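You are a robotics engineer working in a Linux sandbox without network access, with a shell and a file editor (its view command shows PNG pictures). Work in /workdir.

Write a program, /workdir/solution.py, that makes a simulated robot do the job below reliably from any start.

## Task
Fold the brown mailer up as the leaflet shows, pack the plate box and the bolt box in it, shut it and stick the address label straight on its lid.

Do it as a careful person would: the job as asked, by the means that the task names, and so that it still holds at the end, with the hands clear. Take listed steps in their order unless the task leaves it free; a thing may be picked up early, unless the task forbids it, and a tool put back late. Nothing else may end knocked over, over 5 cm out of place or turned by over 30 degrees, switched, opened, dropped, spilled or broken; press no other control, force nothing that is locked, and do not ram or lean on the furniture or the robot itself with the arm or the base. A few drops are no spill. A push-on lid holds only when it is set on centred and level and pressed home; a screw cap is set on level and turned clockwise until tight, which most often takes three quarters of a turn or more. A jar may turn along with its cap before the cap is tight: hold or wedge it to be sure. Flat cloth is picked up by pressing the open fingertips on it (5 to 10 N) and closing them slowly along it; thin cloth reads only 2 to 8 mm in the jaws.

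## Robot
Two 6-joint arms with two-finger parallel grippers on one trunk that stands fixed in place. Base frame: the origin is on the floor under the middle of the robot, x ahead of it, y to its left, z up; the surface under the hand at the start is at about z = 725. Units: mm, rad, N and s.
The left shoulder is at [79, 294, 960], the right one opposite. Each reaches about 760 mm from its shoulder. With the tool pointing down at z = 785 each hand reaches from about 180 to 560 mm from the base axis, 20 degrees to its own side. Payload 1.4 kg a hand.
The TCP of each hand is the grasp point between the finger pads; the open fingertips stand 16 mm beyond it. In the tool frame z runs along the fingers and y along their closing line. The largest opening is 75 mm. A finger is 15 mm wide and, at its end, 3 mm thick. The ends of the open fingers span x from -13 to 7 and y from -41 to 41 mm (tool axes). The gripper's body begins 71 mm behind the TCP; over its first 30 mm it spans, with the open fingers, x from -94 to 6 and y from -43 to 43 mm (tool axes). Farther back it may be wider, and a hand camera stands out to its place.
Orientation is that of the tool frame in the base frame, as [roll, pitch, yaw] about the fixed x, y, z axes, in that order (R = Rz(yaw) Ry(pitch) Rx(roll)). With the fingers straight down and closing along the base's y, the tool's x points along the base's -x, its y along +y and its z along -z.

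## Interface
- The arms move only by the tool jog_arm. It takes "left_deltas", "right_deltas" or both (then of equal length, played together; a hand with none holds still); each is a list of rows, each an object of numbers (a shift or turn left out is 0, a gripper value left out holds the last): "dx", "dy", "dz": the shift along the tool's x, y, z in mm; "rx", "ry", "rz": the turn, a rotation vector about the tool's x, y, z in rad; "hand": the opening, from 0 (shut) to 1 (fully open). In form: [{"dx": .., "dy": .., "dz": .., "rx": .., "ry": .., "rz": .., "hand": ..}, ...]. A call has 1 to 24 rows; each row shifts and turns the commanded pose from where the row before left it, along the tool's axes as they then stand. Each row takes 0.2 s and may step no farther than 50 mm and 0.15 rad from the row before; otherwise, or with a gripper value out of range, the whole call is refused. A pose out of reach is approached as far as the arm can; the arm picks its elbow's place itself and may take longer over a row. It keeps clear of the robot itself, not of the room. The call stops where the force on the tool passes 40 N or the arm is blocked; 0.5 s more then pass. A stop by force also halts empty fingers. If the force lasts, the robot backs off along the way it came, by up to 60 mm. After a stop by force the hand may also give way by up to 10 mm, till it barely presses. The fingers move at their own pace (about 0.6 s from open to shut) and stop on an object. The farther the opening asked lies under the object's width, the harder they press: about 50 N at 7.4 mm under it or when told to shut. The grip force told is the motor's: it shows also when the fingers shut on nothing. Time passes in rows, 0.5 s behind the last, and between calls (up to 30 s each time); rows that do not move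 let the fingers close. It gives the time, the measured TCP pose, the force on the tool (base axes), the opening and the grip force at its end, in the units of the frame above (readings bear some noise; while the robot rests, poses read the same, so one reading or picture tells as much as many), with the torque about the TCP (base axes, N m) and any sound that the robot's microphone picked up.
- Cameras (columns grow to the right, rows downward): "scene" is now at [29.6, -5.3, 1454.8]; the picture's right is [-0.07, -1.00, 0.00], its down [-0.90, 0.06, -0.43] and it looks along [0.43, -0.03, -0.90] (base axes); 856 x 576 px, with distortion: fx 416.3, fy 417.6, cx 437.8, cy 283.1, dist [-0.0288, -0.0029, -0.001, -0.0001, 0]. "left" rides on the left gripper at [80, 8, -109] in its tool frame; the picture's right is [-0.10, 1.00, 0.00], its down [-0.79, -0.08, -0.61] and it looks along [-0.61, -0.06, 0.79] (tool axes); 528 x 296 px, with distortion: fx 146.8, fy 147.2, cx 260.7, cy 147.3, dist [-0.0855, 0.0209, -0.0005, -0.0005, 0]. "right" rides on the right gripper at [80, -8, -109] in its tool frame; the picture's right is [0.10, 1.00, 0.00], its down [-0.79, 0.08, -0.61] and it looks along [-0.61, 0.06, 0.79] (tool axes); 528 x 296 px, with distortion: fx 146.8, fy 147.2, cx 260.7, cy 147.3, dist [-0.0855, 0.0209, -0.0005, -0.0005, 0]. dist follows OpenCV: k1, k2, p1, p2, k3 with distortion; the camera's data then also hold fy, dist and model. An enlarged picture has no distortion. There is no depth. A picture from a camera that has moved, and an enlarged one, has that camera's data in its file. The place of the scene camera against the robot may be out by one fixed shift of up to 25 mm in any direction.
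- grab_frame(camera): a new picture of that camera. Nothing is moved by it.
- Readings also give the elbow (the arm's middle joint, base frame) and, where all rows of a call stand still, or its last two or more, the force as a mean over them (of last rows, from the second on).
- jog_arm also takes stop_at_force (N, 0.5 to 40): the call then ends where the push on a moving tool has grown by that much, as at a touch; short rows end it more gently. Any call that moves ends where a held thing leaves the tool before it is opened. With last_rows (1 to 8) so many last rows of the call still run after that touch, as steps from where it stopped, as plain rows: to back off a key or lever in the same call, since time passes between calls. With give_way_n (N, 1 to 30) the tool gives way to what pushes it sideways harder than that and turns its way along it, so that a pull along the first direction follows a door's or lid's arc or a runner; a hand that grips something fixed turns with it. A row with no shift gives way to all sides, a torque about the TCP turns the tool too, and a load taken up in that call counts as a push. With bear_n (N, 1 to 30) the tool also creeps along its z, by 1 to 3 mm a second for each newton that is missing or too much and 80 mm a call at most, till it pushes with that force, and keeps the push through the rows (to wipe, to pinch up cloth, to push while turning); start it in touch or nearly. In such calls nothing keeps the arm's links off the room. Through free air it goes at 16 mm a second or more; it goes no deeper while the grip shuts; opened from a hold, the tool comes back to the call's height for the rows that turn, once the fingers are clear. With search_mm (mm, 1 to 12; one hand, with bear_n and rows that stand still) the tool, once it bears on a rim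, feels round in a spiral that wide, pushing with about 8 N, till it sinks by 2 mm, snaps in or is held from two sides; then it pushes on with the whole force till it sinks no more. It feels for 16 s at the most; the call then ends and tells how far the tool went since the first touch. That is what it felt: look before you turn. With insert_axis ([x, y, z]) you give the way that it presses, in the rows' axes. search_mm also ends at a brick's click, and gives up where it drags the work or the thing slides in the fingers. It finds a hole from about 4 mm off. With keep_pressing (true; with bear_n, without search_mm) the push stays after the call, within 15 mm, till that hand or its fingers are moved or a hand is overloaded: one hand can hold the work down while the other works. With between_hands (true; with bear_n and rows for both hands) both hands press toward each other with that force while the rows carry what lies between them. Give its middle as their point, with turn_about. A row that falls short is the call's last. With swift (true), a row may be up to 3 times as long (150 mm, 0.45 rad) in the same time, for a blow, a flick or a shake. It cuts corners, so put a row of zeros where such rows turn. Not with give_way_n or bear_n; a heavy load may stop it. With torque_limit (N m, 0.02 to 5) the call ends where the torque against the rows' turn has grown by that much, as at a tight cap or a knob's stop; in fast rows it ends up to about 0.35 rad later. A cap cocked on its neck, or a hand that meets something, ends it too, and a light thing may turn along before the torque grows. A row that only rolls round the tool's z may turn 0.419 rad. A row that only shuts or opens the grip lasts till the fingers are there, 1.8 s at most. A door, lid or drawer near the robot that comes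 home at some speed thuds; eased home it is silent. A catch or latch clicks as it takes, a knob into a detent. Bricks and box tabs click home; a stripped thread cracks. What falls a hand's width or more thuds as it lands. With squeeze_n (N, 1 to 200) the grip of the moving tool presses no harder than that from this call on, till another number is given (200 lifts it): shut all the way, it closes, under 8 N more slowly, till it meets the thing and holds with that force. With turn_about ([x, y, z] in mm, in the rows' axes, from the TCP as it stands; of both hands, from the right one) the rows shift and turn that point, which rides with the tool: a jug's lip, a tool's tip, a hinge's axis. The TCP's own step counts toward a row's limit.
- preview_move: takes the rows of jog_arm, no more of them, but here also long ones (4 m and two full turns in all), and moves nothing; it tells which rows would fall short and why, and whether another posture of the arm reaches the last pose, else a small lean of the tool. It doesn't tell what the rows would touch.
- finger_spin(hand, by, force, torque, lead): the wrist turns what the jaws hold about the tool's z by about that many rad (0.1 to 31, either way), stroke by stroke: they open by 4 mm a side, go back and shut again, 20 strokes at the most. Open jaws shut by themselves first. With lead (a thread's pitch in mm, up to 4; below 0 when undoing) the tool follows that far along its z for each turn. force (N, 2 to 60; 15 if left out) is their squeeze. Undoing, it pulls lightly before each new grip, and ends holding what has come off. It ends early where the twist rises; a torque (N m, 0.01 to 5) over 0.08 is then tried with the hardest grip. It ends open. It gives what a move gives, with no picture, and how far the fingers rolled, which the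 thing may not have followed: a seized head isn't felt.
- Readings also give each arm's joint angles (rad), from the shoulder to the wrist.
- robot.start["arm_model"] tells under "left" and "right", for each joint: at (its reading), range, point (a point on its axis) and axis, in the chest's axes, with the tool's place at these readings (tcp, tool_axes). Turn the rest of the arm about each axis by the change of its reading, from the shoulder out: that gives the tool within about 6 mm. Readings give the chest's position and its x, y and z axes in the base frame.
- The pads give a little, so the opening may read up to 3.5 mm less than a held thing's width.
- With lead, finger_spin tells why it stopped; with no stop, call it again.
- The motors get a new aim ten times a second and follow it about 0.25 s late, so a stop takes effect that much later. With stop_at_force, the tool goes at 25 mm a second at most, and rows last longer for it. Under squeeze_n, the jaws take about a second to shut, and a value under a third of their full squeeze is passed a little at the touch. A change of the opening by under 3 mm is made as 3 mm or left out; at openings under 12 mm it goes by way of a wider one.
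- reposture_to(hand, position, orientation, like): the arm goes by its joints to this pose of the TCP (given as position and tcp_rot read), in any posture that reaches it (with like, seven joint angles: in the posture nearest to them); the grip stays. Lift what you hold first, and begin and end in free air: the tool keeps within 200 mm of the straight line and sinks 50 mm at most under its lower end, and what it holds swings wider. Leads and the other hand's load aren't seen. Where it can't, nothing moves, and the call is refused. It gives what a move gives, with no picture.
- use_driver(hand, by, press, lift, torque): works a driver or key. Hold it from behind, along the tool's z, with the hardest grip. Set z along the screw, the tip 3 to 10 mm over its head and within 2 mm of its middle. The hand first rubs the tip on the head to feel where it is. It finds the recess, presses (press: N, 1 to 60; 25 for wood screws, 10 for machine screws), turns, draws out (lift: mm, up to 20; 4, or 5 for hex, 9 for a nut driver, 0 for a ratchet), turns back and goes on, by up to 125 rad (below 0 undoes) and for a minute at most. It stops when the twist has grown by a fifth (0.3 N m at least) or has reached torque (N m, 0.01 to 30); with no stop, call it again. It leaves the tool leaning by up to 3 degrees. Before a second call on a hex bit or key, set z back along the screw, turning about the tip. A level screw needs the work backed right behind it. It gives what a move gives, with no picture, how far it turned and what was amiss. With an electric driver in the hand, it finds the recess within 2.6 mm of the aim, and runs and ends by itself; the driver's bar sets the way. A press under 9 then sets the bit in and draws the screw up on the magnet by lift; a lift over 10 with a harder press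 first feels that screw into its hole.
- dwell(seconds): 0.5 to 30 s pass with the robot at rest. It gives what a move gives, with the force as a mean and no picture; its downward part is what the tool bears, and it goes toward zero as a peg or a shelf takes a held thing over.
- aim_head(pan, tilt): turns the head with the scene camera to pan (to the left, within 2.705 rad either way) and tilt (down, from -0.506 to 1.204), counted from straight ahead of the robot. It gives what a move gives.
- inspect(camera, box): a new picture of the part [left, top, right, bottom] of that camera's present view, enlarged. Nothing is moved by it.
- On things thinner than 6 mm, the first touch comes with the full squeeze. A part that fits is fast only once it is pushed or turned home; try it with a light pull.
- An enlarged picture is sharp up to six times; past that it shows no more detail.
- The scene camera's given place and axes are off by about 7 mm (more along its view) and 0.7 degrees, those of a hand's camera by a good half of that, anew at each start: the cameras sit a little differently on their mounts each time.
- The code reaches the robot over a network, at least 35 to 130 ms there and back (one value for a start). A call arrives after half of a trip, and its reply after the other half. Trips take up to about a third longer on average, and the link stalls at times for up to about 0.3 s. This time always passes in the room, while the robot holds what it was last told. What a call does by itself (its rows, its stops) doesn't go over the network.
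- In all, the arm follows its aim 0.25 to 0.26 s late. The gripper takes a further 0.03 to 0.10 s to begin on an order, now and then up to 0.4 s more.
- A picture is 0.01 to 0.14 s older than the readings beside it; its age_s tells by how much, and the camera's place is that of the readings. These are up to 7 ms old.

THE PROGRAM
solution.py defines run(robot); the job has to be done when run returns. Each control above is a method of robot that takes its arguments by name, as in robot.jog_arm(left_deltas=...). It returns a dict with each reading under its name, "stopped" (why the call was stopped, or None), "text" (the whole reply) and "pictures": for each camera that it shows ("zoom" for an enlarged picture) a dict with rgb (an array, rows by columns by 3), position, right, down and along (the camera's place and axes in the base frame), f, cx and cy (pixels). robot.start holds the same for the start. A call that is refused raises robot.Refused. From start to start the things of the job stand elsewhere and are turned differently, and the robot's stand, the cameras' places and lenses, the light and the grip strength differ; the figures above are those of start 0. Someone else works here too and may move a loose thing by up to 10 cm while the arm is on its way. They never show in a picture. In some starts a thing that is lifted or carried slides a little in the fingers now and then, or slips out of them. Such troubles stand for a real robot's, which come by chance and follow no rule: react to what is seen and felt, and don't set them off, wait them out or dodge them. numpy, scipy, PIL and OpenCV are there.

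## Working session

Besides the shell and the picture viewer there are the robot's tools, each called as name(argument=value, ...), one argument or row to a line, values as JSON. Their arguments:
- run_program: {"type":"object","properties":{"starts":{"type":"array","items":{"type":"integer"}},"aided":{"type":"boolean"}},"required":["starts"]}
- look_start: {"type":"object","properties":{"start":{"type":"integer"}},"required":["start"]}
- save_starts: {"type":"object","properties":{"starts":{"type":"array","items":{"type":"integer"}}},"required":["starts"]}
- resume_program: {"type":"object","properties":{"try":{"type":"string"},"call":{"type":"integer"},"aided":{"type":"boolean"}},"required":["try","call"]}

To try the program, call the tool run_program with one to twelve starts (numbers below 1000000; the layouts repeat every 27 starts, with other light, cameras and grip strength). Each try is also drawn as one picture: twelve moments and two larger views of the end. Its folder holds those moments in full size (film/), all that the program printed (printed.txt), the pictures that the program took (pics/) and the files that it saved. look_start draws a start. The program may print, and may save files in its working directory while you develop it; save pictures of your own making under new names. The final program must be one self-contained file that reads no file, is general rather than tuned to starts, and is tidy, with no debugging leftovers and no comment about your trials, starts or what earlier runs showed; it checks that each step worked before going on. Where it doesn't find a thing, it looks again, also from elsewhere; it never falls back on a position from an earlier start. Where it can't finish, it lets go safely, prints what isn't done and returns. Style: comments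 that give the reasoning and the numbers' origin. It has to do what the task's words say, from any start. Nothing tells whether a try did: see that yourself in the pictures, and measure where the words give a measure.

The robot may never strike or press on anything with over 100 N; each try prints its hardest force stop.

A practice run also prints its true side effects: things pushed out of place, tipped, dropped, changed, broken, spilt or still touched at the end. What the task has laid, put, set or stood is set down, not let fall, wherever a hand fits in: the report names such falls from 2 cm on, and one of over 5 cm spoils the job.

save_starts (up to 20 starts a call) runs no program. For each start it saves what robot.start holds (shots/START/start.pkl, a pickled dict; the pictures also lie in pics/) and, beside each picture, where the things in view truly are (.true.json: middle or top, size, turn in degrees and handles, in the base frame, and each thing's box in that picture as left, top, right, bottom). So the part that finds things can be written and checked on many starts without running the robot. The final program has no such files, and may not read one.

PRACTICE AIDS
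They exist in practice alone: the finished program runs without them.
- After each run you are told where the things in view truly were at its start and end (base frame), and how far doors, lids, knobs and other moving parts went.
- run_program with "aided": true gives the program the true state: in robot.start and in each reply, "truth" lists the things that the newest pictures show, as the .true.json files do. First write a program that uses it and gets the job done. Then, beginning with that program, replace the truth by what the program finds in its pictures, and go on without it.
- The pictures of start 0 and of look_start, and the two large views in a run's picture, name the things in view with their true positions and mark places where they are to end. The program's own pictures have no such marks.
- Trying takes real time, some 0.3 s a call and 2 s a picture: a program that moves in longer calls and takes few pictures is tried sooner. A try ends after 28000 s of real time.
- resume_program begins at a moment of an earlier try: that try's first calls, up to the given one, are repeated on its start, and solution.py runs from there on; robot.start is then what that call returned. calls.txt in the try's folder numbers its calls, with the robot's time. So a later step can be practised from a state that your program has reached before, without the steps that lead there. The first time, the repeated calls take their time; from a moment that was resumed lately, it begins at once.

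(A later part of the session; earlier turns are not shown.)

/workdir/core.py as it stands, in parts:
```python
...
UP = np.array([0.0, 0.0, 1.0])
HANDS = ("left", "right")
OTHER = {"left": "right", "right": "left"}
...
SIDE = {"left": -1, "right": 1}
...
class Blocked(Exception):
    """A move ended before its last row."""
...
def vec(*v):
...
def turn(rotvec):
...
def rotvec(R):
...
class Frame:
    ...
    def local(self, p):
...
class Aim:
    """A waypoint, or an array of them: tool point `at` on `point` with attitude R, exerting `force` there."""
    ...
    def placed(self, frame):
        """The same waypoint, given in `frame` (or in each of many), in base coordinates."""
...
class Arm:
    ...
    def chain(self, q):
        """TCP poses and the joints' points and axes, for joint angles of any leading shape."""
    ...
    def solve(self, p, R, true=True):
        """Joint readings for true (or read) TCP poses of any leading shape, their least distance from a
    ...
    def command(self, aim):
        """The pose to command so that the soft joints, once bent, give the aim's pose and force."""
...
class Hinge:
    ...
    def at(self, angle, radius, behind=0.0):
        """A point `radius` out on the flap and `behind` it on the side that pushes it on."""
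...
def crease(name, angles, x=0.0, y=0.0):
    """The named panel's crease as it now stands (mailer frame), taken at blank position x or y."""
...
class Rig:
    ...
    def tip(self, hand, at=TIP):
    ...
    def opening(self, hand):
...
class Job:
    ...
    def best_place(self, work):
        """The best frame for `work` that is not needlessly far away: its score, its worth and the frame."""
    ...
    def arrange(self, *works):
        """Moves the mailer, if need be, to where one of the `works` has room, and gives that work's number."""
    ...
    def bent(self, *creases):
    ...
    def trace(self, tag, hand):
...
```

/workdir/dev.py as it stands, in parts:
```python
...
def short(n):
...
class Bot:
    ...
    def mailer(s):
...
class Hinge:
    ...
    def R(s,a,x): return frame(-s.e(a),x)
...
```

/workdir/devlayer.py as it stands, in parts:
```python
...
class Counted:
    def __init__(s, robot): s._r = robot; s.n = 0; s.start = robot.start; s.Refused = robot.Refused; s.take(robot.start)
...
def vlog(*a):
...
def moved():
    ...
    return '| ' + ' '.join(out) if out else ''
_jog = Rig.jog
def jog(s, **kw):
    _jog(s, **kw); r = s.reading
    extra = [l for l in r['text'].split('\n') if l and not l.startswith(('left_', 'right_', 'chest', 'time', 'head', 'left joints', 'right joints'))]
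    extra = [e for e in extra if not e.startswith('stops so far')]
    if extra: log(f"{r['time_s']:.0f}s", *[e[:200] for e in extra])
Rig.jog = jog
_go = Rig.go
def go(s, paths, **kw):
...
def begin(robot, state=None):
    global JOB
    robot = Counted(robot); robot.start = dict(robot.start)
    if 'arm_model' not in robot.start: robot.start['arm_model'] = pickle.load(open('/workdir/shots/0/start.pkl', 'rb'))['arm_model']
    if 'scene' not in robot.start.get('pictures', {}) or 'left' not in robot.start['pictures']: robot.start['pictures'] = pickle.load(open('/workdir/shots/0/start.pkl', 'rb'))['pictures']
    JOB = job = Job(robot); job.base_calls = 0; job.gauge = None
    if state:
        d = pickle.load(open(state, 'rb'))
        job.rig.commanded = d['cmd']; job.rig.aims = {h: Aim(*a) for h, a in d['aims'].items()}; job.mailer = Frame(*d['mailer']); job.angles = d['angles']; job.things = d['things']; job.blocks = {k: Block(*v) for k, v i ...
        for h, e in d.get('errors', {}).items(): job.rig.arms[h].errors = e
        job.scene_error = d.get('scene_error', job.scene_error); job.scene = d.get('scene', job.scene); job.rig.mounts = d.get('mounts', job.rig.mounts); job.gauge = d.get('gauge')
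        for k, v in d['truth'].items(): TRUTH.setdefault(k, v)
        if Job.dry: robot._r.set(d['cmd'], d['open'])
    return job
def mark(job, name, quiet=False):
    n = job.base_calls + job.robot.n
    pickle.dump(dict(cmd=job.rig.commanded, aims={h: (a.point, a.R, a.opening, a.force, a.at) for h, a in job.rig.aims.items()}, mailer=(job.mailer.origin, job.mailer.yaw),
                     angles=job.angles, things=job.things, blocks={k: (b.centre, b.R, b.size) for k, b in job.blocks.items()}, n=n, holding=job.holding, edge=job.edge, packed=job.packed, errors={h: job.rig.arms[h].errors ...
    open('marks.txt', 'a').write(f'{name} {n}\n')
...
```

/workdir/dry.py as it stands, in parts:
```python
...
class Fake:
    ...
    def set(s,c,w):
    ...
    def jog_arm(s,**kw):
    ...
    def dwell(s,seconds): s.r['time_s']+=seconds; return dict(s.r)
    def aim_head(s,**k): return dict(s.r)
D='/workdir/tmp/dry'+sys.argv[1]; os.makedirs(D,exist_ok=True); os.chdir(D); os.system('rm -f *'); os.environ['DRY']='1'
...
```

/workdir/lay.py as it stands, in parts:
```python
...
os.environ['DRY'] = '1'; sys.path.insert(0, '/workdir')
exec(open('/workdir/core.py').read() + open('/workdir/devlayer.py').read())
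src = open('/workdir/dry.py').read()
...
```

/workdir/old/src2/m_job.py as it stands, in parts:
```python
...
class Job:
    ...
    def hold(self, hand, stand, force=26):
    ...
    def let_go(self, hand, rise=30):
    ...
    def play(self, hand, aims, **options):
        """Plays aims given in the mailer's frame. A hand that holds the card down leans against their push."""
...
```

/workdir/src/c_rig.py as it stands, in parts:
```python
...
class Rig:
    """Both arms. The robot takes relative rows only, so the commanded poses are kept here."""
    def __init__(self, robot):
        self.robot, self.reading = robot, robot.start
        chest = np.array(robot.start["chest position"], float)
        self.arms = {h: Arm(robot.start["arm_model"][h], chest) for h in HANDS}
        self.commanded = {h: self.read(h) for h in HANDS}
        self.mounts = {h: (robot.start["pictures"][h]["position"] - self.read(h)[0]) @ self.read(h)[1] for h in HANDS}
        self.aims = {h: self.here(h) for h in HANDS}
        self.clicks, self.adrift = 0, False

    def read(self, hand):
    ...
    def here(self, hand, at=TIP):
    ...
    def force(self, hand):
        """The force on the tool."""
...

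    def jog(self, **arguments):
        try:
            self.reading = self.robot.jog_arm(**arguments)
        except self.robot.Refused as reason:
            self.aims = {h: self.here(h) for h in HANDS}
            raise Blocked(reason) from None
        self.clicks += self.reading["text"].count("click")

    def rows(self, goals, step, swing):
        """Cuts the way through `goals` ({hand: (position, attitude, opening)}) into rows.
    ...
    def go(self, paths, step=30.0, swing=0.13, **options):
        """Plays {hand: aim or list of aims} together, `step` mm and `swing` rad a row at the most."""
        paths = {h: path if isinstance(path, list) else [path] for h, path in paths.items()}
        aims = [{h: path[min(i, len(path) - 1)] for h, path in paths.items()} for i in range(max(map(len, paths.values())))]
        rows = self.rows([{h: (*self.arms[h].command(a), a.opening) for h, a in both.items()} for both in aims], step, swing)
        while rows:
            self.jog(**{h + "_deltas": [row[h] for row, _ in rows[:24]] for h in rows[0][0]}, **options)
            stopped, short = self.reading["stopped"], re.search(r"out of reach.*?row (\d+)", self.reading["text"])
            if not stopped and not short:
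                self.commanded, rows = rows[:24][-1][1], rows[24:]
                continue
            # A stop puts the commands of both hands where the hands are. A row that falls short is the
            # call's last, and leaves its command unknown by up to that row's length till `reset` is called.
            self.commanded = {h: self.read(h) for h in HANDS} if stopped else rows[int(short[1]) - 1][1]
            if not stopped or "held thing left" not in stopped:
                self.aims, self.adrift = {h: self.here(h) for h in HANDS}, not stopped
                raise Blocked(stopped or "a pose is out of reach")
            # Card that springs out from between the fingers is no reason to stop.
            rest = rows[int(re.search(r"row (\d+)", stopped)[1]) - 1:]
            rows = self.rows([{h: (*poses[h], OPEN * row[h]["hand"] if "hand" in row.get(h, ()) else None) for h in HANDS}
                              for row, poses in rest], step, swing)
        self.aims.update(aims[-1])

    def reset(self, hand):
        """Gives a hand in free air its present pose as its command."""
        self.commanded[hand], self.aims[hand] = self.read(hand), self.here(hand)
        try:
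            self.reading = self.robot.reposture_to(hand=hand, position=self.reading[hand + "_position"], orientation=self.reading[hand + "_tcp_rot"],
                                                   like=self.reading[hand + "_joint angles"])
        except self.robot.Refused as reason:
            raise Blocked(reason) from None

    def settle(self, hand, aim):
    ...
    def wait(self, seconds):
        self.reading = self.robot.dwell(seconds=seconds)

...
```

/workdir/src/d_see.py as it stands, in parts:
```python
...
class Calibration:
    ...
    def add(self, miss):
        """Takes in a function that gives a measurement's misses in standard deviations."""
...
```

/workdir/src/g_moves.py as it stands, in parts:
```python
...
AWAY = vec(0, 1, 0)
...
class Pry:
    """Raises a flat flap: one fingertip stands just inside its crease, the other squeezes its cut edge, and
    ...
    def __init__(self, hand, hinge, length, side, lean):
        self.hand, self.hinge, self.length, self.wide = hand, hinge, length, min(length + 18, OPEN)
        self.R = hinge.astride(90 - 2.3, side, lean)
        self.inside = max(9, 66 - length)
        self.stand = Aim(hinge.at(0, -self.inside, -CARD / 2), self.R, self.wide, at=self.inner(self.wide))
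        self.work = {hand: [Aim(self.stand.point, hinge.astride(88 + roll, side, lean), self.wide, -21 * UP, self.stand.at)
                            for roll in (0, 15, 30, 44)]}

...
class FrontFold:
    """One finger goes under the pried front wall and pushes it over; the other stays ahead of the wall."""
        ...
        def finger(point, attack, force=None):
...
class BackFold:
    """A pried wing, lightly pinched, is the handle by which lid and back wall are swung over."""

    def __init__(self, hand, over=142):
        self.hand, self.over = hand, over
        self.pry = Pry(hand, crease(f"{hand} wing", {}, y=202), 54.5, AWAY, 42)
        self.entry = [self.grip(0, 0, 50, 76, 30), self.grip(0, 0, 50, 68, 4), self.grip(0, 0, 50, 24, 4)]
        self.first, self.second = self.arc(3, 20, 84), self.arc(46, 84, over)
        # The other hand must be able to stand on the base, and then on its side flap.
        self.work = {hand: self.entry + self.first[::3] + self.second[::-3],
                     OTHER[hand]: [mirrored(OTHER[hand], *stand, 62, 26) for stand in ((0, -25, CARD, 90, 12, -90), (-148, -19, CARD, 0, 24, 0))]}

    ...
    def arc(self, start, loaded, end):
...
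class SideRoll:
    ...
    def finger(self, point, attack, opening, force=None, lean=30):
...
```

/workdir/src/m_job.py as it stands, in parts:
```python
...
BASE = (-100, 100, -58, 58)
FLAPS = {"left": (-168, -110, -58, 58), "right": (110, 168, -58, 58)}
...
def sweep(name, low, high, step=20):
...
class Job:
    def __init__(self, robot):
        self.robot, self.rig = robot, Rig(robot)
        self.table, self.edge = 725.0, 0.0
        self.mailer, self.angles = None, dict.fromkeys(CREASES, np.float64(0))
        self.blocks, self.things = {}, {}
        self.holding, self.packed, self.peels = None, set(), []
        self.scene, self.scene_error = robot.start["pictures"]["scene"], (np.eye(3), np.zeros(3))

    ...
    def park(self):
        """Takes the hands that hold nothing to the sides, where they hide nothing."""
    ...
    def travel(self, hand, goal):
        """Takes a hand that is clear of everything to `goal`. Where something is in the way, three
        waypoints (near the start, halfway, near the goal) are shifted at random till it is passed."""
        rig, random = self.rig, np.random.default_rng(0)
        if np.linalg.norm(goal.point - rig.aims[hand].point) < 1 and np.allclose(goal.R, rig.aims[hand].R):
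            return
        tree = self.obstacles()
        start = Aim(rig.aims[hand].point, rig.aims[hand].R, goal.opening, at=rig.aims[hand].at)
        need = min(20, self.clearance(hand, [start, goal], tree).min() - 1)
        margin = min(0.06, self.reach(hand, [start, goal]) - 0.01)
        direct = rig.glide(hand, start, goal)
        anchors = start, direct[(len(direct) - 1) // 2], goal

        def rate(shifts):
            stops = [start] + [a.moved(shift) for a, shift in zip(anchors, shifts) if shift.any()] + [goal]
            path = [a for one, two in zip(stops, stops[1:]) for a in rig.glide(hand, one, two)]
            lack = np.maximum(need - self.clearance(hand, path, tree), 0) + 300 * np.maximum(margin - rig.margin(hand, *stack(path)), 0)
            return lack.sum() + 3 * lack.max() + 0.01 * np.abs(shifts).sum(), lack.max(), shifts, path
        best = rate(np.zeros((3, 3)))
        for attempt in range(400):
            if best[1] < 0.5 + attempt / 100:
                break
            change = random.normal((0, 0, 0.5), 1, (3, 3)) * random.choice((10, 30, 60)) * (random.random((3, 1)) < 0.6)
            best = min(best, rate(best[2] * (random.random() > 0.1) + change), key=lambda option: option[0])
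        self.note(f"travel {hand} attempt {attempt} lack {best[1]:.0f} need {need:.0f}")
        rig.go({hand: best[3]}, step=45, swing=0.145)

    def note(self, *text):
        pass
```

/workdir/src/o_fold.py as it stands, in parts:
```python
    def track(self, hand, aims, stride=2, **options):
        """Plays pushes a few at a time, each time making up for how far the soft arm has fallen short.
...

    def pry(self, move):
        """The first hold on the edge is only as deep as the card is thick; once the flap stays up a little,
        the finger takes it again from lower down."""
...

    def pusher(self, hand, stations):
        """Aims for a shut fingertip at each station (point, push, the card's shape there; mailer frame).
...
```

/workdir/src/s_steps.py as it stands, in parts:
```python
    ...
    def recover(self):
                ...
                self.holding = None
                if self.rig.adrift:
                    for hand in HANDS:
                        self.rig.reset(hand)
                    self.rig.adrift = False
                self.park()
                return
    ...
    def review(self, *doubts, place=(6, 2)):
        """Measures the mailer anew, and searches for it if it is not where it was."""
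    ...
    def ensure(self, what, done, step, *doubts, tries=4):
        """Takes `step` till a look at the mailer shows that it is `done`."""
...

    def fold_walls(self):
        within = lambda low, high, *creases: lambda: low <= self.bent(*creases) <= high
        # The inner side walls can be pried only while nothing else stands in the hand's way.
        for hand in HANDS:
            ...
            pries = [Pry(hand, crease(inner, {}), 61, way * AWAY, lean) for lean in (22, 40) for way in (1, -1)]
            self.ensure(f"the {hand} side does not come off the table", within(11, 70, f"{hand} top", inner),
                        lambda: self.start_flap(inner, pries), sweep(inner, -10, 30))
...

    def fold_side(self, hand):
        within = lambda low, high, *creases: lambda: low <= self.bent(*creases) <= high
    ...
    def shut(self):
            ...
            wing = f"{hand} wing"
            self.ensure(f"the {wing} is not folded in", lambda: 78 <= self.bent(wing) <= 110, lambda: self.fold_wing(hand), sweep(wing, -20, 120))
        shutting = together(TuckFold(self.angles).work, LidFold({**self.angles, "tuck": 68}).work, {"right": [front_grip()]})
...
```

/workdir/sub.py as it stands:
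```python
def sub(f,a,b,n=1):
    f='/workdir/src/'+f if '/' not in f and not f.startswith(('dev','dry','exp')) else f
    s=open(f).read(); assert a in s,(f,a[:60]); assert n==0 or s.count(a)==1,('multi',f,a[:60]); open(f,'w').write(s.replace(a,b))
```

```bash
cd /workdir && cat src/e_things.py src/f_label.py; sed -n 1,75p src/d_see.py
```

```text
# ---------------------------------------------------------------- seeing the boxes and the label

# Length, width and height (mm), measured off rectified pictures.
SIZES = {"plate box": (125, 46, 20), "bolt box": (95, 50, 19), "label": (90, 75, 0)}
# The label lies on top of its feeder: the feeder's size, and how far its middle is behind the label's.
FEEDER, FEEDER_BEHIND = (120, 118, 75), 46


class Block:
    """A cuboid: its middle, its axes and its size along them."""

    def __init__(self, centre, R, size):
        self.centre, self.R, self.size = np.asarray(centre, float), R, np.asarray(size, float)

    def __call__(self, *p):
        return self.centre + np.asarray(p[0] if len(p) == 1 else p, float) @ self.R.T

    @property
    def yaw(self):
        return np.degrees(np.arctan2(self.R[1, 0], self.R[0, 0]))

    def points(self, pitch=10):
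        grid = np.meshgrid(*[np.linspace(-a / 2, a / 2, int(a / pitch) + 2) for a in self.size])
        return self(np.stack(grid, -1).reshape(-1, 3))

    def rim(self, view):
        """Points on the outline as the view shows it: places, pixels, outward normals, the edges' numbers."""
        eye, rows = (view.eye - self.centre) @ self.R, []
        for number, (a, signs) in enumerate(itertools.product(range(3), itertools.product((-1, 1), repeat=2))):
            middle = np.insert(signs, a, 0) * self.size / 2
            facing = np.delete(np.insert(signs, a, 0) * (eye - middle) > 0, a)
            if facing[0] != facing[1]:
                way = np.eye(3)[a]
                rows += [(*(middle + t * way), *way, number) for t in np.arange(3 - self.size[a] / 2, self.size[a] / 2 - 2, 3)]
        rows = np.array(rows)
        rows = rows[view.shows(self(rows[:, :3]))]
        points = self(rows[:, :3])
        pixels = view.project(points)
        normals = unit(view.project(points + rows[:, 3:6] @ self.R.T) - pixels + 1e-9)[:, ::-1] * (1, -1)
        normals *= np.sign(((pixels - view.project(self.centre)) * normals).sum(1, keepdims=True))
        return points, pixels, normals, rows[:, 6].astype(int)


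def tint(view, name):
    """A picture in which the named thing is about 1 higher than table and card."""
    r, g, b = np.moveaxis(view.rgb, -1, 0)
    if name == "label":
        return np.log(view.rgb.min(-1) + 20) / 0.5
    return (2 * g - r - b if name == "plate box" else b - r) / (r + g + b + 30) / 0.17


def fit_block(view, name, block, slack, reaches=(12, 8, 5, 3, 2, 2)):
    """Fits a block to the thing's outline. `slack` says how far it may shift (mm) along and turn (degrees)
    about its own axes, `reaches` how far edges are sought (mm). Returns the block, the share of the shown
    outline that was found, and the share of the whole outline that is."""
    # Blur makes a bright outline look wider; that is the seventh unknown, in pixels.
    image, prior, moved = tint(view, name), np.r_[slack, 0.7] + 1e-4, np.zeros(7)
    for reach in reaches:
        points, pixels, normals, _ = block.rim(view)
        if len(points) < 12:
            return block, 0.0, 0.0
        slope = view.gradient(points, normals)
        scale = np.linalg.norm(slope, axis=1)
        reach = int(max(reach * np.median(scale), 3))
        offset, height = peaks(-view.profiles(image, pixels, normals, reach) / 0.12, reach)
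        noise = np.hypot(0.4, 0.5 * scale)
        rows = np.c_[slope @ block.R, np.radians(np.cross(points - block.centre, slope) @ block.R), 0 * scale + 1] / noise[:, None]
        errors, step = (offset - moved[6]) / noise, np.zeros(7)
        for spread in np.linspace(reach / np.median(noise) / 2, 1.5, 5):
            weight = 0.25 * (height > 1) / (1 + ((errors - rows @ step) / spread) ** 2) ** 2
            step = np.linalg.solve((rows.T * weight) @ rows + np.diag(prior ** -2.0), (rows.T * weight) @ errors - moved / prior ** 2)
        moved += step
        block = Block(block(step[:3]), block.R @ turn(np.radians(step[3:6])), block.size)
    found = (height > 1) & (np.abs(errors) < 3)
    return block, found.mean(), found.sum() * 3 / (2 * block.size.sum())


def locate_thing(view, name, floor, size=None):
    """Searches the view for the named thing, lying level on the height `floor`. Gives None if it does not show."""
    size = vec(*(size or SIZES[name]))
    chart = Map(view, floor + size[2] * 0.6, 2.5)
    image = view.sample(tint(view, name), view.project(chart.points))
    if not chart.seen.any():
        return None
    level = np.median(image[chart.seen]) + (0.6 if name == "label" else 0.3)
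    mask = cv2.morphologyEx(((image > level) & chart.seen).astype(np.uint8), cv2.MORPH_CLOSE, np.ones((3, 3)))
    best = 0.45, None
    for outline in cv2.findContours(mask, cv2.RETR_EXTERNAL, cv2.CHAIN_APPROX_NONE)[0]:
        (column, row), sides, angle = cv2.minAreaRect(outline)
        if not 0.3 < np.prod(sides) * chart.cell ** 2 / np.prod(size[:2]) < 2.5:
            continue
        centre = vec(*(Map.LOW + chart.cell * vec(row, column)), floor + size[2] / 2)
        for spin in (0, 90, -12, 12):
            guess = Block(centre, yawed(spin - angle + 90 * (sides[0] > sides[1])), size)
            block, matched, whole = fit_block(view, name, guess, (20, 20, 0, 0, 0, 20), (20, 14, 8, 5, 3, 2, 2))
            if name == "label":
                block = upright_label(view, block)
            if block is not None and matched > 0.7 and whole > best[0]:
                best = whole, block
    return best[1]


def upright_label(view, block):
    """Turns the block so that its y runs from the barcode to the address; None if it has no barcode."""
    bands = block(np.array([[(x, y, 0) for x in range(-28, 29, 2) for y in ys] for ys in ((-22, -18, -14), (14, 18, 22), (-35, -34, -33))]))
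    low, high, margin = view.sample(view.light, view.project(bands)).mean(1)
    # The barcode is half black, the band opposite to it nearly blank.
    if abs(high - low) < 0.15 or min(low, high) > margin - 0.15:
        return None
    return Block(block.centre, block.R @ yawed(180 * (high < low)), block.size)


def locate_edge(view, z):
    """The x of the table's near edge: there the picture darkens towards the robot over most of its width."""
    x, y = np.meshgrid(np.arange(120, 380, 3.0), np.arange(-450, 600, 10.0), indexing="ij")
    light = view.sample(view.light, view.project(np.stack([x, y, 0 * x + z], -1)))
    # Other such lines belong to the floor and the robot's stand, which are much darker than the table.
    score = (np.clip(light[4:] - light[:-4], 0, 0.3) * (light[4:] > np.median(light[-10:], 0) - 0.5)).mean(1)
    return x[score.argmax() + 2, 0]


def locate_leaflet(view, z):
    """Points on a fence round the leaflet. It is brighter than the table, and between table and card in hue."""
    chart = Map(view, z, 5)
    plain = chart.middle & (chart.warm < np.percentile(chart.warm[chart.middle], 35) + 0.03)
    warm, white = [image - np.median(image[plain]) for image in (chart.warm, chart.rgb.min(-1))]
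    mask = ((warm > 0.012) & (warm < 0.07) & (white > 0) & chart.seen & (chart.points[..., 0] > 550)).astype(np.uint8)
    mask = cv2.morphologyEx(cv2.morphologyEx(mask, cv2.MORPH_CLOSE, np.ones((3, 3))), cv2.MORPH_OPEN, np.ones((3, 3)))
    outlines = [o for o in cv2.findContours(mask, cv2.RETR_EXTERNAL, cv2.CHAIN_APPROX_NONE)[0] if cv2.contourArea(o) > 300]
    cells = np.vstack([np.zeros((0, 2), int)] + [o[::2, 0] for o in outlines])
    return np.vstack([chart.points[cells[:, 1], cells[:, 0]] + height * UP for height in (0, 40, 80)])


# ---------------------------------------------------------------- holding the label

# Where the leaflet shows the label's middle: on the shut lid, clear of the print by its hinge (mailer frame).
LABEL_SPOT = vec(4, -9, 64)
# The label stands 25 mm over its feeder's edge, and the fingers take about half of that.
OVERHANG, BITE = 25, 13
# The fingers' slope as they lay the label down; at this the scene camera still sees its face.
SLOPE = 28
# The label lets go of its feeder once it is bent back by this much; at half of it the feeder is dragged along.
PEEL = 69


class LabelGrip:
    """A pinch on a corner of the label's overhang; from a corner it peels easily, from the middle it lifts
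    the feeder. All aims are in the frame of the label lying flat."""

    def __init__(self, corner, lean, flip):
        self.corner, self.lean, self.flip = corner, lean, flip
        self.hinge = Hinge(vec(32 * corner, OVERHANG - SIZES["label"][1] / 2, 0), vec(0, -1, 0))
        self.work = {"right": [aim.moved(LABEL_SPOT) for aim in self.laying()[::2]]}

    def finger(self, point, angle, opening):
        """The tip of the finger on the glued side at `point`."""
        R = self.hinge.astride(angle, vec(-1, 0, 0), self.lean) @ yawed(self.flip)
        return Aim(point, R, opening, at=TIP - vec(0, np.sign(R[:, 1] @ self.hinge.normal(angle)) * opening / 2, 0))

    def pinching(self, angle, opening=0):
        return self.finger(self.hinge.at(angle, OVERHANG - BITE), angle, opening)

    def hooking(self, angle=PEEL):
        """The lower finger meets the label's edge and carries it up round the feeder's edge, with the
        upper one opened just enough to pass over the feeder."""
        hinge, opening = self.hinge, min((BITE * sin(angle) + 18) / cos(angle), OPEN)
        arc = [hinge.at(a, OVERHANG - 1) - BITE * hinge.along(angle) for a in np.linspace(0, angle, 5)]
        before = arc[0] - 8 * hinge.normal(angle)
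        return [self.finger(point, angle, opening) for point in (before + 25 * hinge.along(angle), before, *arc)]

    def peeling(self, angle=PEEL):
        return [self.pinching(angle).moved(vec(0, back, up)) for back, up in ((3, 8), (28, 45), (28, 75))]

    def held(self):
        """The label in the tool's frame: it stands out flat between the fingers."""
        aim = self.pinching(0)
        return Block(-aim.tcp @ aim.R, aim.R.T, SIZES["label"])

    def laying(self):
        """The far edge comes down first, then the label is rolled down towards the fingers."""
        span = SIZES["label"][1] - OVERHANG
        arc = [self.pinching(SLOPE).moved(span * vec(0, 1 - cos(a), sin(a))) for a in np.linspace(SLOPE, 0, 4)]
        return [arc[0].moved(15 * UP), *arc, arc[-1].moved(vec(0, -25, 0)), arc[-1].moved(vec(0, -45, 30))]


# ---------------------------------------------------------------- pictures

class View:
    """A picture with its camera. `balls` are the parts of the robot that may hide things in it, as may `card`."""

    def __init__(self, picture, balls, error=(np.eye(3), np.zeros(3)), card=None):
        rgb = cv2.GaussianBlur(picture["rgb"].astype(np.float32), (0, 0), 0.7)
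        total = rgb.sum(-1) + 30
        # Card differs from table and robot by its warm hue, in shadows too; its faces differ by light.
        self.rgb, self.warm, self.light = rgb, (rgb[..., 0] - rgb[..., 2]) / total, np.log(total)
        self.size = vec(rgb.shape[1], rgb.shape[0])
        u, _, v = np.linalg.svd(np.column_stack([picture[k] for k in ("right", "down", "along")]))
        self.told = np.array(picture["position"], float), u @ v
        self.eye, self.R, self.balls = error[0] @ self.told[0] + error[1], error[0] @ self.told[1], balls
        self.focal, self.centre = vec(picture["f"], picture.get("fy", picture["f"])), vec(picture["cx"], picture["cy"])
        self.dist = np.array(picture.get("dist", np.zeros(5)), float)
        self.card = card

    def project(self, points):
        p = (points - self.eye) @ self.R
        x, y = np.moveaxis(p[..., :2] / np.maximum(p[..., 2:], 1e-3), -1, 0)
        k1, k2, p1, p2, k3 = self.dist
        r2 = x * x + y * y
        g = 1 + np.minimum(r2, 6) * (k1 + np.minimum(r2, 6) * k2)
        bent = np.stack([x * g + 2 * p1 * x * y + p2 * (r2 + 2 * x * x), y * g + p1 * (r2 + 2 * y * y) + 2 * p2 * x * y], -1)
        return np.clip(self.centre + self.focal * bent, -9999, 9999)

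    def rays(self, pixels):
        seen = (np.asarray(pixels, float).reshape(-1, 1, 2) - self.centre) / self.focal
        flat = cv2.undistortPointsIter(seen, np.eye(3), self.dist, None, None, (3, 30, 1e-6)).reshape(-1, 2)
        return unit(np.c_[flat, np.ones(len(flat))] @ self.R.T)

    def on_level(self, pixels, z):
        rays = self.rays(pixels)
        return self.eye + rays * ((z - self.eye[2]) / rays[:, 2:])

    def sample(self, image, pixels):
        """The image's values at pixels of shape (rows, columns, 2)."""
        return cv2.remap(image, pixels.astype(np.float32), None, cv2.INTER_LINEAR, borderMode=cv2.BORDER_REPLICATE)

    def shows(self, points, margin=4):
        """Which points lie in the picture, with no part of the robot before them."""
        pixels, sight = self.project(points), points - self.eye
        inside = ((pixels > 4) & (pixels < self.size - 5)).all(-1) & (sight @ self.R[:, 2] > 15)
        centres, radii = self.balls[0] - self.eye, self.balls[1] + margin
        far = np.linalg.norm(centres, axis=1) > radii + 12      # the camera's own housing hides nothing
        centres, radii, length = centres[far], radii[far], np.linalg.norm(sight, axis=-1)[:, None]
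        along = np.clip(sight @ centres.T / length, 0, length)
        squared = (centres ** 2).sum(1) - 2 * along * (sight @ centres.T / length) + along ** 2
        if self.card is not None:
            inside &= self.card.cast(self.eye, unit(sight)).min(1) > length[:, 0] - 5
        return inside & (squared > radii ** 2).all(1)

    def move(self, shift, rotation):
        self.eye, self.R = self.eye + shift, turn(rotation) @ self.R

    def error(self):
        """The rigid motion from where the camera was said to be to where it is now taken to be."""
        Q = self.R @ self.told[1].T
        return Q, self.eye - Q @ self.told[0]

    def gradient(self, points, normals):
        """How the points' pictures move along the picture's `normals` per mm in space."""
        steps = self.project(points[:, None] + 0.1 * np.eye(3)) - self.project(points)[:, None]
        return (steps * normals[:, None]).sum(-1) / 0.1

    def profiles(self, image, pixels, normals, reach):
        """The image's slope across edges, from `reach` pixels inside to as many outside."""
        across = np.arange(-reach - 1, reach + 2)[:, None] * normals[:, None]
        along = normals[:, None, ::-1] * (1, -1)
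        values = sum(self.sample(image, pixels[:, None] + across + k * along) for k in (-1.5, 0, 1.5)) / 3
        return values[:, 2:] - values[:, :-2]
```

```bash
cd /workdir && cp -r src tmp/src_115 && cat > tmp/e1.py <<'EOF'
import sys; sys.path.insert(0,'/workdir')
from sub import sub
# ---- A: stops
sub('c_rig.py', "        self.clicks, self.adrift = 0, False\n", "        self.clicks, self.adrift = 0, set()\n")
sub('c_rig.py', '''    def jog(self, **arguments):
        try:
            self.reading = self.robot.jog_arm(**arguments)
        except self.robot.Refused as reason:
''', '''    def squeeze(self, hand):
        return self.reading[hand + "_gripper_force"]

    def call(self, control, **arguments):
        try:
            self.reading = getattr(self.robot, control)(**arguments)
        except self.robot.Refused as reason:
''')
sub('c_rig.py', '''            self.jog(**{h + "_deltas"''', '''            self.call("jog_arm", **{h + "_deltas"''')
sub('c_rig.py', '''            # A stop puts the commands of both hands where the hands are. A row that falls short is the
            # call's last, and leaves its command unknown by up to that row's length till `reset` is called.
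            self.commanded = {h: self.read(h) for h in HANDS} if stopped else rows[int(short[1]) - 1][1]
            if not stopped or "held thing left" not in stopped:
                self.aims, self.adrift = {h: self.here(h) for h in HANDS}, not stopped
''', '''            # A stop changes the commands of both hands, and so does a row that falls short.
            self.wait(1.5)
            self.commanded, self.adrift = {h: self.reckoned(h) for h in HANDS}, set(HANDS)
            if not stopped or "held thing left" not in stopped:
                self.aims = {h: self.here(h) for h in HANDS}
''')
sub('c_rig.py', '''    def reset(self, hand):
        """Gives a hand in free air its present pose as its command."""
        self.commanded[hand], self.aims[hand] = self.read(hand), self.here(hand)
        try:
            self.reading = self.robot.reposture_to(hand=hand, position=self.reading[hand + "_position"], orientation=self.reading[hand + "_tcp_rot"],
                                                   like=self.reading[hand + "_joint angles"])
        except self.robot.Refused as reason:
            raise Blocked(reason) from None
''', '''    def reckoned(self, hand):
        """The hand's command, roughly: the load that is read stems from how far each joint trails it."""
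        arm, (p, R) = self.arms[hand], self.read(hand)
        q = arm.solve(p, R, False)[0]
        p0, R0, pts, axs = arm.chain(q)
        torques = np.cross(axs, p0 - pts) @ self.force(hand) / 1000 + axs @ self.reading[hand + "_wrist_torque"]
        p1, R1 = arm.chain(q - torques / arm.STIFFNESS / 1.06)[:2]
        return p + p1 - p0, R1 @ R0.T @ R

    def reset(self, hand):
        """Gives a hand in free air its present pose as its command, which is then known exactly again."""
        pose = self.read(hand)
        self.call("reposture_to", hand=hand, position=self.reading[hand + "_position"],
                  orientation=self.reading[hand + "_tcp_rot"], like=self.reading[hand + "_joint angles"])
        self.commanded[hand] = pose
        self.adrift.remove(hand)
''')
sub('c_rig.py', '''        self.reading = self.robot.dwell(seconds=seconds)''', '''        self.call("dwell", seconds=seconds)''')
sub('m_job.py', '''        rig, random = self.rig, np.random.default_rng(0)
        if np.linalg.norm(goal.point - rig.aims[hand].point) < 1 and np.allclose(goal.R, rig.aims[hand].R):
''', '''        rig, random = self.rig, np.random.default_rng(0)
        if np.linalg.norm(goal.point - rig.aims[hand].point) < 1 and np.allclose(goal.R, rig.aims[hand].R):
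''')
sub('m_job.py', '''        rig.go({hand: best[3]}, step=45, swing=0.145)
''', '''        rig.go({hand: best[3]}, step=45, swing=0.145)
        if hand in rig.adrift:
            rig.reset(hand)
            rig.go({hand: goal})
''')
sub('s_steps.py', '''                if self.rig.adrift:
                    for hand in HANDS:
                        self.rig.reset(hand)
                    self.rig.adrift = False
''', '')
# ---- dev
sub('devlayer.py', '''_jog = Rig.jog
def jog(s, **kw):
    _jog(s, **kw); r = s.reading
''', '''_jog = Rig.call
def jog(s, control, **kw):
    _jog(s, control, **kw); r = s.reading
    if control == 'dwell' and not Job.dry and sys._getframe(2).f_code.co_name != 'go':
        vlog('reckon', kw['seconds'], *[f"{h[0]}{'*' * (h in s.adrift)} {s.reckoned(h)[0] - s.commanded[h][0]}{10 * np.degrees(rotvec(s.reckoned(h)[1] @ s.commanded[h][1].T))} vs {s.read(h)[0] - s.commanded[h][0]}{10 * np.degrees(rotvec(s.read(h)[1] @ s.commanded[h][1].T))}" for h in HANDS])
    if control != 'jog_arm' and 'click' not in r['text']: return
''')
sub('devlayer.py', "Rig.jog = jog", "Rig.call = jog")
sub('dry.py', "    def aim_head(s,**k)", "    def reposture_to(s,**k): return dict(s.r)\n    def aim_head(s,**k)")
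EOF
python3 tmp/e1.py && grep -n "adrift\|\.jog(" src/*.py
```

```text
src/c_rig.py:15:        self.clicks, self.adrift = 0, set()
src/c_rig.py:91:            self.commanded, self.adrift = {h: self.reckoned(h) for h in HANDS}, set(HANDS)
src/c_rig.py:116:        self.adrift.remove(hand)
src/m_job.py:218:        if hand in rig.adrift:
```

```bash
cd /workdir && cat > tmp/e2.py <<'EOF'
import sys; sys.path.insert(0,'/workdir')
from sub import sub
s=open('/workdir/src/o_fold.py').read()
a=s.index('    def pry(self, move):'); b=s.index('    def pusher(self')
new='''    def pry(self, move, rolls):
        """Rolls the hand by each of `rolls` (degrees). The first hold on the edge is only as deep as the card
        is thick; once the flap stays up a little, the finger can take it again from lower down."""
        rig, hand, hinge, stand, inner, wide = self.rig, move.hand, move.hinge, move.stand, move.inner, move.wide
        push, axis, outwards = -21 * UP, self.mailer.R @ np.cross(hinge.flat, hinge.raised), self.mailer.R @ hinge.flat
        done, shift = 0, 0.0

        def rolled(angle, opening, width, part=1.0):
            # The squeeze draws the inner fingertip towards the crease: pull against that.
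            force = part * push - 4 * min(angle / 20, 1) * (opening < wide) * outwards
            return Aim(pivot.point, turn(axis * np.radians(angle)) @ pivot.R, opening, force, inner(width))
        self.travel(hand, stand.moved(25 * UP).placed(self.mailer))
        for _ in range(5):
            self.play(hand, [stand.moved(shift * hinge.flat + 8 * UP)], step=8)
            miss = (stand.point + shift * hinge.flat - self.mailer.local(rig.tip(hand, stand.at))) * (1 - UP)
            both = Aim(stand.tcp + move.R @ inner(0) + shift * hinge.flat + miss, move.R, wide, at=inner(0))
            self.play(hand, [both.moved(3 * UP), both, both.moved(0, force=-10 * UP)], step=8)
            for _ in range(2):
                rig.go({hand: rig.here(hand, inner(0.6 * wide)).moved(0, force=push)}, step=8)
            # A light squeeze alone would take the friction on the table for the edge.
            rig.go({hand: [rig.aims[hand].moved(0, move.length + 4, push - 4 * outwards)] * 2}, squeeze_n=200)
            rig.go({hand: [rig.aims[hand].moved(0, move.length - 12, push)] * 2}, squeeze_n=12)
            # The opening tells how far inside the crease the inner fingertip stands, unless the outer one
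            # has stood on the flap and slid along it.
            width = rig.opening(hand) if not self.dry else move.length + 7
            pivot, inside = rig.here(hand, inner(width)), width - move.length + 1
            shift += 3.5 if inside < -8 else np.clip(inside - move.inside + 2, -5, 2)
            roll = rolls[done] if inside > 3 else 1
            # The jaws may follow only as far as the rising edge comes nearer. Left to shut, they would
            # draw the inner fingertip onto the flap, which would lay it flat again.
            rig.go({hand: [rolled(a, width - (4 if a < 28 else 7.5), width) for a in np.linspace(0, roll, 8)]}, swing=0.06)
            # A flap that has come up presses on the finger.
            done += roll > 1 and (done > 0 or rig.squeeze(hand) > 1.5 or self.dry)
            self.trace(f"rolled from {width:.0f}", hand)
            rig.go({hand: [rolled(roll, wide, wide)] * 2}, squeeze_n=200)
            rig.go({hand: [rolled(a, wide, wide, 0.5) for a in np.linspace(roll, 1, 4)]}, swing=0.1)
            self.let_go(hand, 14 if done < len(rolls) else 45)
            if done == len(rolls):
                return
        raise Blocked("the flap does not come up")

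    def start_flap(self, name, moves, rolls=(26, 44)):
        """Pries the named flap in one of the given ways, while the other hand holds the base."""
        move = moves[self.arrange(*[move.work for move in moves])]
        self.hold(OTHER[move.hand], BASE, lambda x, y: abs(x + 40 * SIDE[move.hand]) + abs(y), move.work[move.hand], force=15)
        self.pry(move, rolls)
        self.let_go(OTHER[move.hand])
        self.angles[name] = 18
        self.pried.add(name)
        self.park()
        self.review(sweep(name, 0, 40))

    def fold_front(self):
        if self.bent("front") < 30:
            self.start_flap("front", [Pry(hand, crease("front", {}, x=SIDE[hand] * 45), 62, vec(-SIDE[hand], 0, 0), 35) for hand in HANDS])
        moves = [FrontFold(hand, self.bent("front")) for hand in HANDS]
        move = moves[self.arrange(*[move.work for move in moves])]
        hand = move.hand
        self.travel(hand, move.entry[0].placed(self.mailer))
        self.hold(OTHER[hand], BASE, lambda x, y: abs(x + SIDE[hand] * 30) + 2 * y, move.work[hand], move.shapes, force=22)
        self.play(hand, move.entry, step=10)
        self.track(hand, move.arc, step=10)
        self.rig.wait(8)
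        self.trace("over", hand)
        self.play(hand, move.out, step=15)
        self.angles["front"] = 81
        self.let_go(OTHER[hand])

    def fold_back(self, hand):
        move = BackFold(hand, self.angles)
        grip = move.grip
        if move.flat:
            self.start_flap(f"{hand} wing", [move.pry])
        self.arrange(move.work)
        self.travel(hand, move.entry[0].placed(self.mailer))
        self.hold(OTHER[hand], BASE, lambda x, y: abs(x) - 2 * y, move.first[::2], [{"back": a} for a in (70, 86)])
        self.play(hand, move.entry, step=10)
        self.play(hand, move.pinch[:-1], step=10)
        self.play(hand, move.pinch[-1:] * 3, squeeze_n=12)
        self.trace("pinched", hand)
        self.track(hand, move.first, step=12)
        self.trace("up", hand)
        # The lid would come down on a hand that stands on the base, so that hand moves to the side flap.
        self.play(hand, [grip(a) for a in (74, 64, 54, 44)], step=20)
        self.let_go(OTHER[hand], 70)
        self.angles["back"] = 44
        self.hold(OTHER[hand], FLAPS[OTHER[hand]], lambda x, y: abs(x), move.second[::2], [{"back": a} for a in (90, 110, 125, move.over)])
        self.track(hand, move.second, step=12)
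        self.rig.wait(8)
        self.trace("over", hand)
        self.play(hand, [grip(a) for a in np.linspace(move.over, 82, 7)], step=20)
        self.play(hand, [grip(82).moved(0, 30)] * 2, squeeze_n=200)
        self.play(hand, [grip(82).moved(-60 * grip(82).R[:, 2], 30)], step=15)
        self.angles.update({"back": 81, f"{hand} wing": 5})
        self.let_go(OTHER[hand])

'''
open('/workdir/src/o_fold.py','w').write(s[:a]+new+s[b:])
sub('g_moves.py','''for roll in (0, 15, 30, 44)]}''','''for roll in (0, 15, 30, 44, 50)]}''')
sub('g_moves.py','''    def __init__(self, hand, over=142):
        self.hand, self.over = hand, over
        self.pry = Pry(hand, crease(f"{hand} wing", {}, y=202), 54.5, AWAY, 42)
        self.entry = [self.grip(0, 0, 50, 76, 30), self.grip(0, 0, 50, 68, 4), self.grip(0, 0, 50, 24, 4)]
        self.first, self.second = self.arc(3, 20, 84), self.arc(46, 84, over)
''','''    def __init__(self, hand, angles, over=142):
        self.hand, self.over, self.flat = hand, over, angles["back"] < 15
        self.pry = Pry(hand, crease(f"{hand} wing", {}, y=202), 54.5, AWAY, 42)
        self.entry = [self.grip(0, 0, 50, 76, 30), self.grip(0, 0, 50, 68, 4), self.grip(0, 0, 50, 24, 4)]
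        self.pinch = [self.grip(0, 0, opening, 24, 5 + (opening == 0)) for opening in (40, 30, 20, 10, 7, 0)]
        start = 3 if self.flat else min(angles["back"], 62)
        self.first, self.second = self.arc(start, start + 17, 84), self.arc(46, 84, over)
        if not self.flat:
            # After a fold that fell short the wing stands free in the air.
            spot = crease(f"{hand} wing", angles, y=192).at(angles[f"{hand} wing"], 24)
            self.pinch = [Aim(spot, self.first[0].R, opening) for opening in (50, 20, 0)]
            self.entry = [self.pinch[0].moved(-back * self.first[0].R[:, 2]) for back in (65, 0)]
''')
s=open('/workdir/src/s_steps.py').read()
a=s.index('    def fold_walls(self):'); b=s.index('    def fold_side(self')
new='''    def within(self, low, high, crease):
        return lambda: low <= self.bent(crease) <= high

    def fold_walls(self):
        # The inner side walls can be pried only while nothing else stands in the hand's way.
        # A slight rise would spring back, and the look cannot tell it from none; so it goes by feel.
        for hand in HANDS:
            inner = f"{hand} inner"
            pries = [Pry(hand, crease(inner, {}), 61, way * AWAY, lean) for lean in (22, 40) for way in (1, -1)]
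            self.ensure(f"the {hand} side does not come off the table", lambda: inner in self.pried, lambda: self.start_flap(inner, pries, [44]))
        self.ensure("the front wall does not stand", self.within(66, 110, "front"), self.fold_front, sweep("front", 0, 100, 10), tries=5)
        moves = [BackFold(hand, self.angles) for hand in HANDS]
        hand = max(moves, key=lambda move: min(self.best_place(work)[0] for work in (move.pry.work, move.work))).hand
        self.ensure("the back wall does not stand", self.within(66, 110, "back"), lambda: self.fold_back(hand), sweep("back", 0, 100, 10),
                    sweep(f"{hand} wing", -20, 40), *[sweep(f"{side} back ear", -40, 20) for side in HANDS], tries=5)

'''
s=s[:a]+new+s[b:]
s=s.replace('''        within = lambda low, high, *creases: lambda: low <= self.bent(*creases) <= high
''','').replace(', within(',', self.within(').replace('lambda: 78 <= self.bent(wing) <= 110','self.within(78, 110, wing)')
open('/workdir/src/s_steps.py','w').write(s)
sub('m_job.py','''        self.holding, self.packed, self.peels = None, set(), []
''','''        self.holding, self.pried, self.locked, self.packed, self.peels = None, set(), set(), set(), []
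''')
sub('devlayer.py',"job.peels = []","job.peels = []; job.pried = d.get('pried', set()); job.locked = d.get('locked', {h for h in HANDS if job.bent(f'{h} outer', f'{h} top', f'{h} inner') > 250})")
sub('devlayer.py',"packed=job.packed,","packed=job.packed, pried=job.pried, locked=job.locked,")
EOF
python3 tmp/e2.py; sed -n 75,320p src/d_see.py | grep -n "def fit_card" -A62 | cut -d- -f2- | head -90
```

```text
105:def fit_card(views, card, slack, reaches=(16, 12, 8, 5, 4, 3, 3)):
    """Fits place and shape of the card, and the cameras' poses, to the edges in the views.
    `slack` gives how uncertain each is: "place" and "camera" as (mm, degrees), creases in degrees.
    Returns the card, for each point of its outline whether it was found, and the remaining covariance."""
    mm, deg = slack.get("place", (0, 0))
    prior = [mm, mm, deg] + [slack.get(name, 0) for name in CREASES]
    own = len(prior)
    prior = np.array(prior + list(np.repeat(slack.get("camera", (0, 0)), 3)) * len(views), float) + 1e-4
    moved = np.zeros(len(prior))
    for reach in reaches:
        rows, errors, found = [], [], []
        for i, view in enumerate(views):
            keep, points, normals, strength = card.edges(view, reach)
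            offset, height = peaks(strength, reach)
            slope = view.gradient(points, normals)
            row = np.zeros((len(keep), len(prior)))
            row[:, :own] = (card.motion(keep, points) * slope[:, None]).sum(-1)
            row[:, own + 6 * i:own + 6 * i + 6] = np.c_[-slope, np.radians(np.cross(slope, points - view.eye))]
            # The outline is known to about 1 mm, and its picture to half a pixel.
            noise = np.hypot(0.5, np.linalg.norm(slope, axis=1))
            rows.append((row / noise[:, None])[height > 1])
            errors.append((offset / noise)[height > 1])
            found.append((height > 1) & (np.abs(offset) < 1.5 * noise))
        rows, errors, step = np.vstack(rows), np.concatenate(errors), np.zeros(len(prior))
        for scale in np.linspace(max(reach / 2, 1), max(reach / 6, 0.8), 4):
            # Neighbouring points err together, so four of them count as one.
            weight = 0.25 / (1 + ((errors - rows @ step) / scale) ** 2) ** 2
            normal = (rows.T * weight) @ rows + np.diag(prior ** -2.0)
            step = np.linalg.solve(normal, (rows.T * weight) @ errors - moved / prior ** 2)
        moved += step
        frame = Frame(card.frame.origin + vec(*step[:2], 0), card.frame.yaw + step[2])
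        card = Card(frame, {n: card.angles.get(n, 0.0) + d for n, d in zip(CREASES, step[3:])})
        for view, part in zip(views, step[own:].reshape(-1, 6)):
            view.move(part[:3], np.radians(part[3:]))
    return card, np.concatenate(found), np.linalg.inv(normal)


def share(found):
    """The share of an outline that was found; a short one counts for less."""
    return found.sum() / (len(found) + 10)


def likeliest(view, card, shapes):
    """The card in that of the `shapes` (angles of the same creases) which explains the view best."""
    best, carried = (-np.inf,), CARRIES[:, [NAMES.index(name) for name in shapes[0]]].any(1)
    slack = {name: 8 if name in shapes[0] else 4 for name in np.array(NAMES)[carried]}
    for shape in [{}] + shapes:
        fitted, found, _ = fit_card([view], Card(card.frame, {**card.angles, **shape}), slack, (24, 14, 8, 4, 4))
        # A chance edge lies at about 0.4 of all places; the shape that was expected wins a draw.
        best = max(best, ((found - 0.5).sum() + 2 * (not shape), fitted), key=lambda b: b[0])
    return best[1]


class Map:
    """A view redrawn as if from straight above, for things at height z; rows run along x, columns along y."""

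    LOW, HIGH = vec(140, -700), vec(900, 800)

    def __init__(self, view, z, cell):
        self.cell, self.z = cell, z
        x, y = np.meshgrid(*[np.arange(a, b, cell) for a, b in zip(self.LOW, self.HIGH)], indexing="ij")
        self.points = np.stack([x, y, 0 * x + z], -1)
        pixels = view.project(self.points)
```

```bash
cd /workdir && X='reckon' W=150 ./V 115_start10 'latch_side' 44 | cut -c1-170
```

```text
918 latch_side l e[1 -2 -1] F[-1 -0 9] w17/29 r[0 0 23] | Ltop=36
920 latch_side l e[3 -0 -2] F[0 -0 10] w17/12 r[-0 -0 23] | back=81 Linner=123 Ltop=43
922 latch_side l e[2 -1 -6] F[1 1 11] w16/6 r[-0 0 23] | front=81 Ltop=50
924 latch_side l e[ 1 -7 -17] F[2 4 10] w16/5 r[-0 1 23] | Ltop=54
926 latch_side l e[-0 -4 -3] F[1 -2 25] w13/5 r[-0 1 22] | Linner=120 Ltop=58
927 latch_side l e[-0 -4 -0] F[1 -2 26] w13/5 r[-0 1 22] 
928 latch_side l e[-0 -3 -0] F[-1 -3 27] w13/14 r[0 0 22] 
930 latch_side l e[2 -3 0] F[-3 -3 27] w14/19 r[-0 -0 23] | Linner=118 Ltop=61
931 latch_side l e[3 -3 -0] F[-3 -6 28] w16/18 r[-0 -0 22] | back=83 Linner=115 Ltop=64
932 latch_side l e[5 -2 -0] F[-4 -7 27] w19/21 r[0 0 22] | Linner=112 Ltop=68
934 latch_side l e[7 -2 -1] F[-2 -5 27] w22/20 r[0 0 22] | front=83 Linner=109 Ltop=71
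935 latch_side l e[9 -1 -1] F[-1 -4 26] w25/18 r[-1 -1 23] | Linner=107 Ltop=73
936 latch_side l e[9 -1 -1] F[-3 -7 24] w28/19 r[0 1 22] | Linner=104 Ltop=76
939 latch_side l e[1 1 6] F[-0 -7 20] w16/7 r[0 1 22] 
941 latch_side l e[1 -1 -1] F[1 -3 20] w15/9 r[1 0 22] 
943 latch_side l e[0 -2 -2] F[1 -3 24] w14/8 r[1 0 23] 
944 latch_side l e[-2 -2 0] F[-2 -5 27] w10/22 r[1 1 22] 
946s heard: click, click
946 latch_side l e[3 -2 -0] F[-6 -7 27] w15/24 r[-1 0 24] | Linner=99 Ltop=82
948 latch_side l e[2 -1 -0] F[2 -2 22] w22/0 r[-0 0 22] | back=85 front=88 Lfe=90 Linner=94 Ltop=86
951 let_go r[-1 2 -0] | back=87 lid=-2
957 latch_side l e[1 2 2] F[-1 -2 17] w9/30 | Linner=91 Ltop=90 M[443 14 726]-92
958 latch_side l e[6 2 0] F[-4 -4 15] w10/31 | M[447 11 726]-92
 look share 0.90 moved [7 10] -1.4
 true/seen back=87/87 front=88/88 Lbe=90/94 Linner=90/97 Louter=90/90 Ltop=90/82 Lwing=10/12 | err [-5 7] 0.6
 arrange from [442 18] -91 worth [-60] to [400 120] -90 worth 26
 route cost 20 space 60
970 drag l e[6 7 3] F[1 2 3] w9/28 | M[411 102 728]-90
972 drag l e[6 4 1] F[1 2 12] w9/29 
 look share 0.92 moved [10 3] 0.1
 true/seen | err [-6 7] 0.1
 arranged [403 110] -90 worth [25]
== 972s right back ear folded 
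 pusher cost 73 180/39/-98 180/39/-98 180/39/-98 160/39/-102 147/52/-117 147/52/-117 147/52/-117 131/52/-120 115/52/-119 115/52/-96 115/52/-96 115/52/
979 push_flap l e[6 3 1] F[2 1 13] w9/28 r e[-7 -2 0] F[0 -1 1] w0/43 
981 track l e[6 3 1] F[-0 1 13] w9/28 r e[-9 2 -2] F[0 3 -1] w0/43 | Rbe=25 M[408 103 727]-91
982 track l e[6 3 0] F[1 1 13] w9/28 r e[-7 3 -1] F[1 1 -1] w0/43 | Rbe=68
985 track l e[5 3 0] F[1 2 13] w9/28 r e[-8 2 4] F[1 -0 0] w0/42 | Rbe=112
986 track l e[5 3 0] F[2 2 13] w9/28 r e[-10 1 5] F[1 -1 1] w0/43 | Rbe=147
987 track l e[4 2 0] F[2 2 11] w9/28 r e[-10 2 6] F[2 -1 1] w0/43 | Rbe=160
1000 push_flap l e[4 3 1] F[0 1 12] w9/28 r e[-7 1 -5] F[-0 1 -1] w0/43 | Rbe=94
 look share 0.91 moved [-2 -1] 0.0
 true/seen Rbe=94/90 | err [-7 7] 0.1
== 1004s right front ear folded
```

```bash
cd /workdir && grep -n "def pry\|def start_flap\|def fold_back\|def within\|self.pried\|self.locked" src/*.py | cut -c1-150
```

```text
src/m_job.py:33:        self.holding, self.pried, self.locked, self.packed, self.peels = None, set(), set(), set(), []
src/o_fold.py:13:    def pry(self, move, rolls):
src/o_fold.py:54:    def start_flap(self, name, moves, rolls=(26, 44)):
src/o_fold.py:61:        self.pried.add(name)
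src/o_fold.py:81:    def fold_back(self, hand):
src/s_steps.py:76:    def within(self, low, high, crease):
src/s_steps.py:85:            self.ensure(f"the {hand} side does not come off the table", lambda: inner in self.pried, lambda: self.start_flap(inner, 
```

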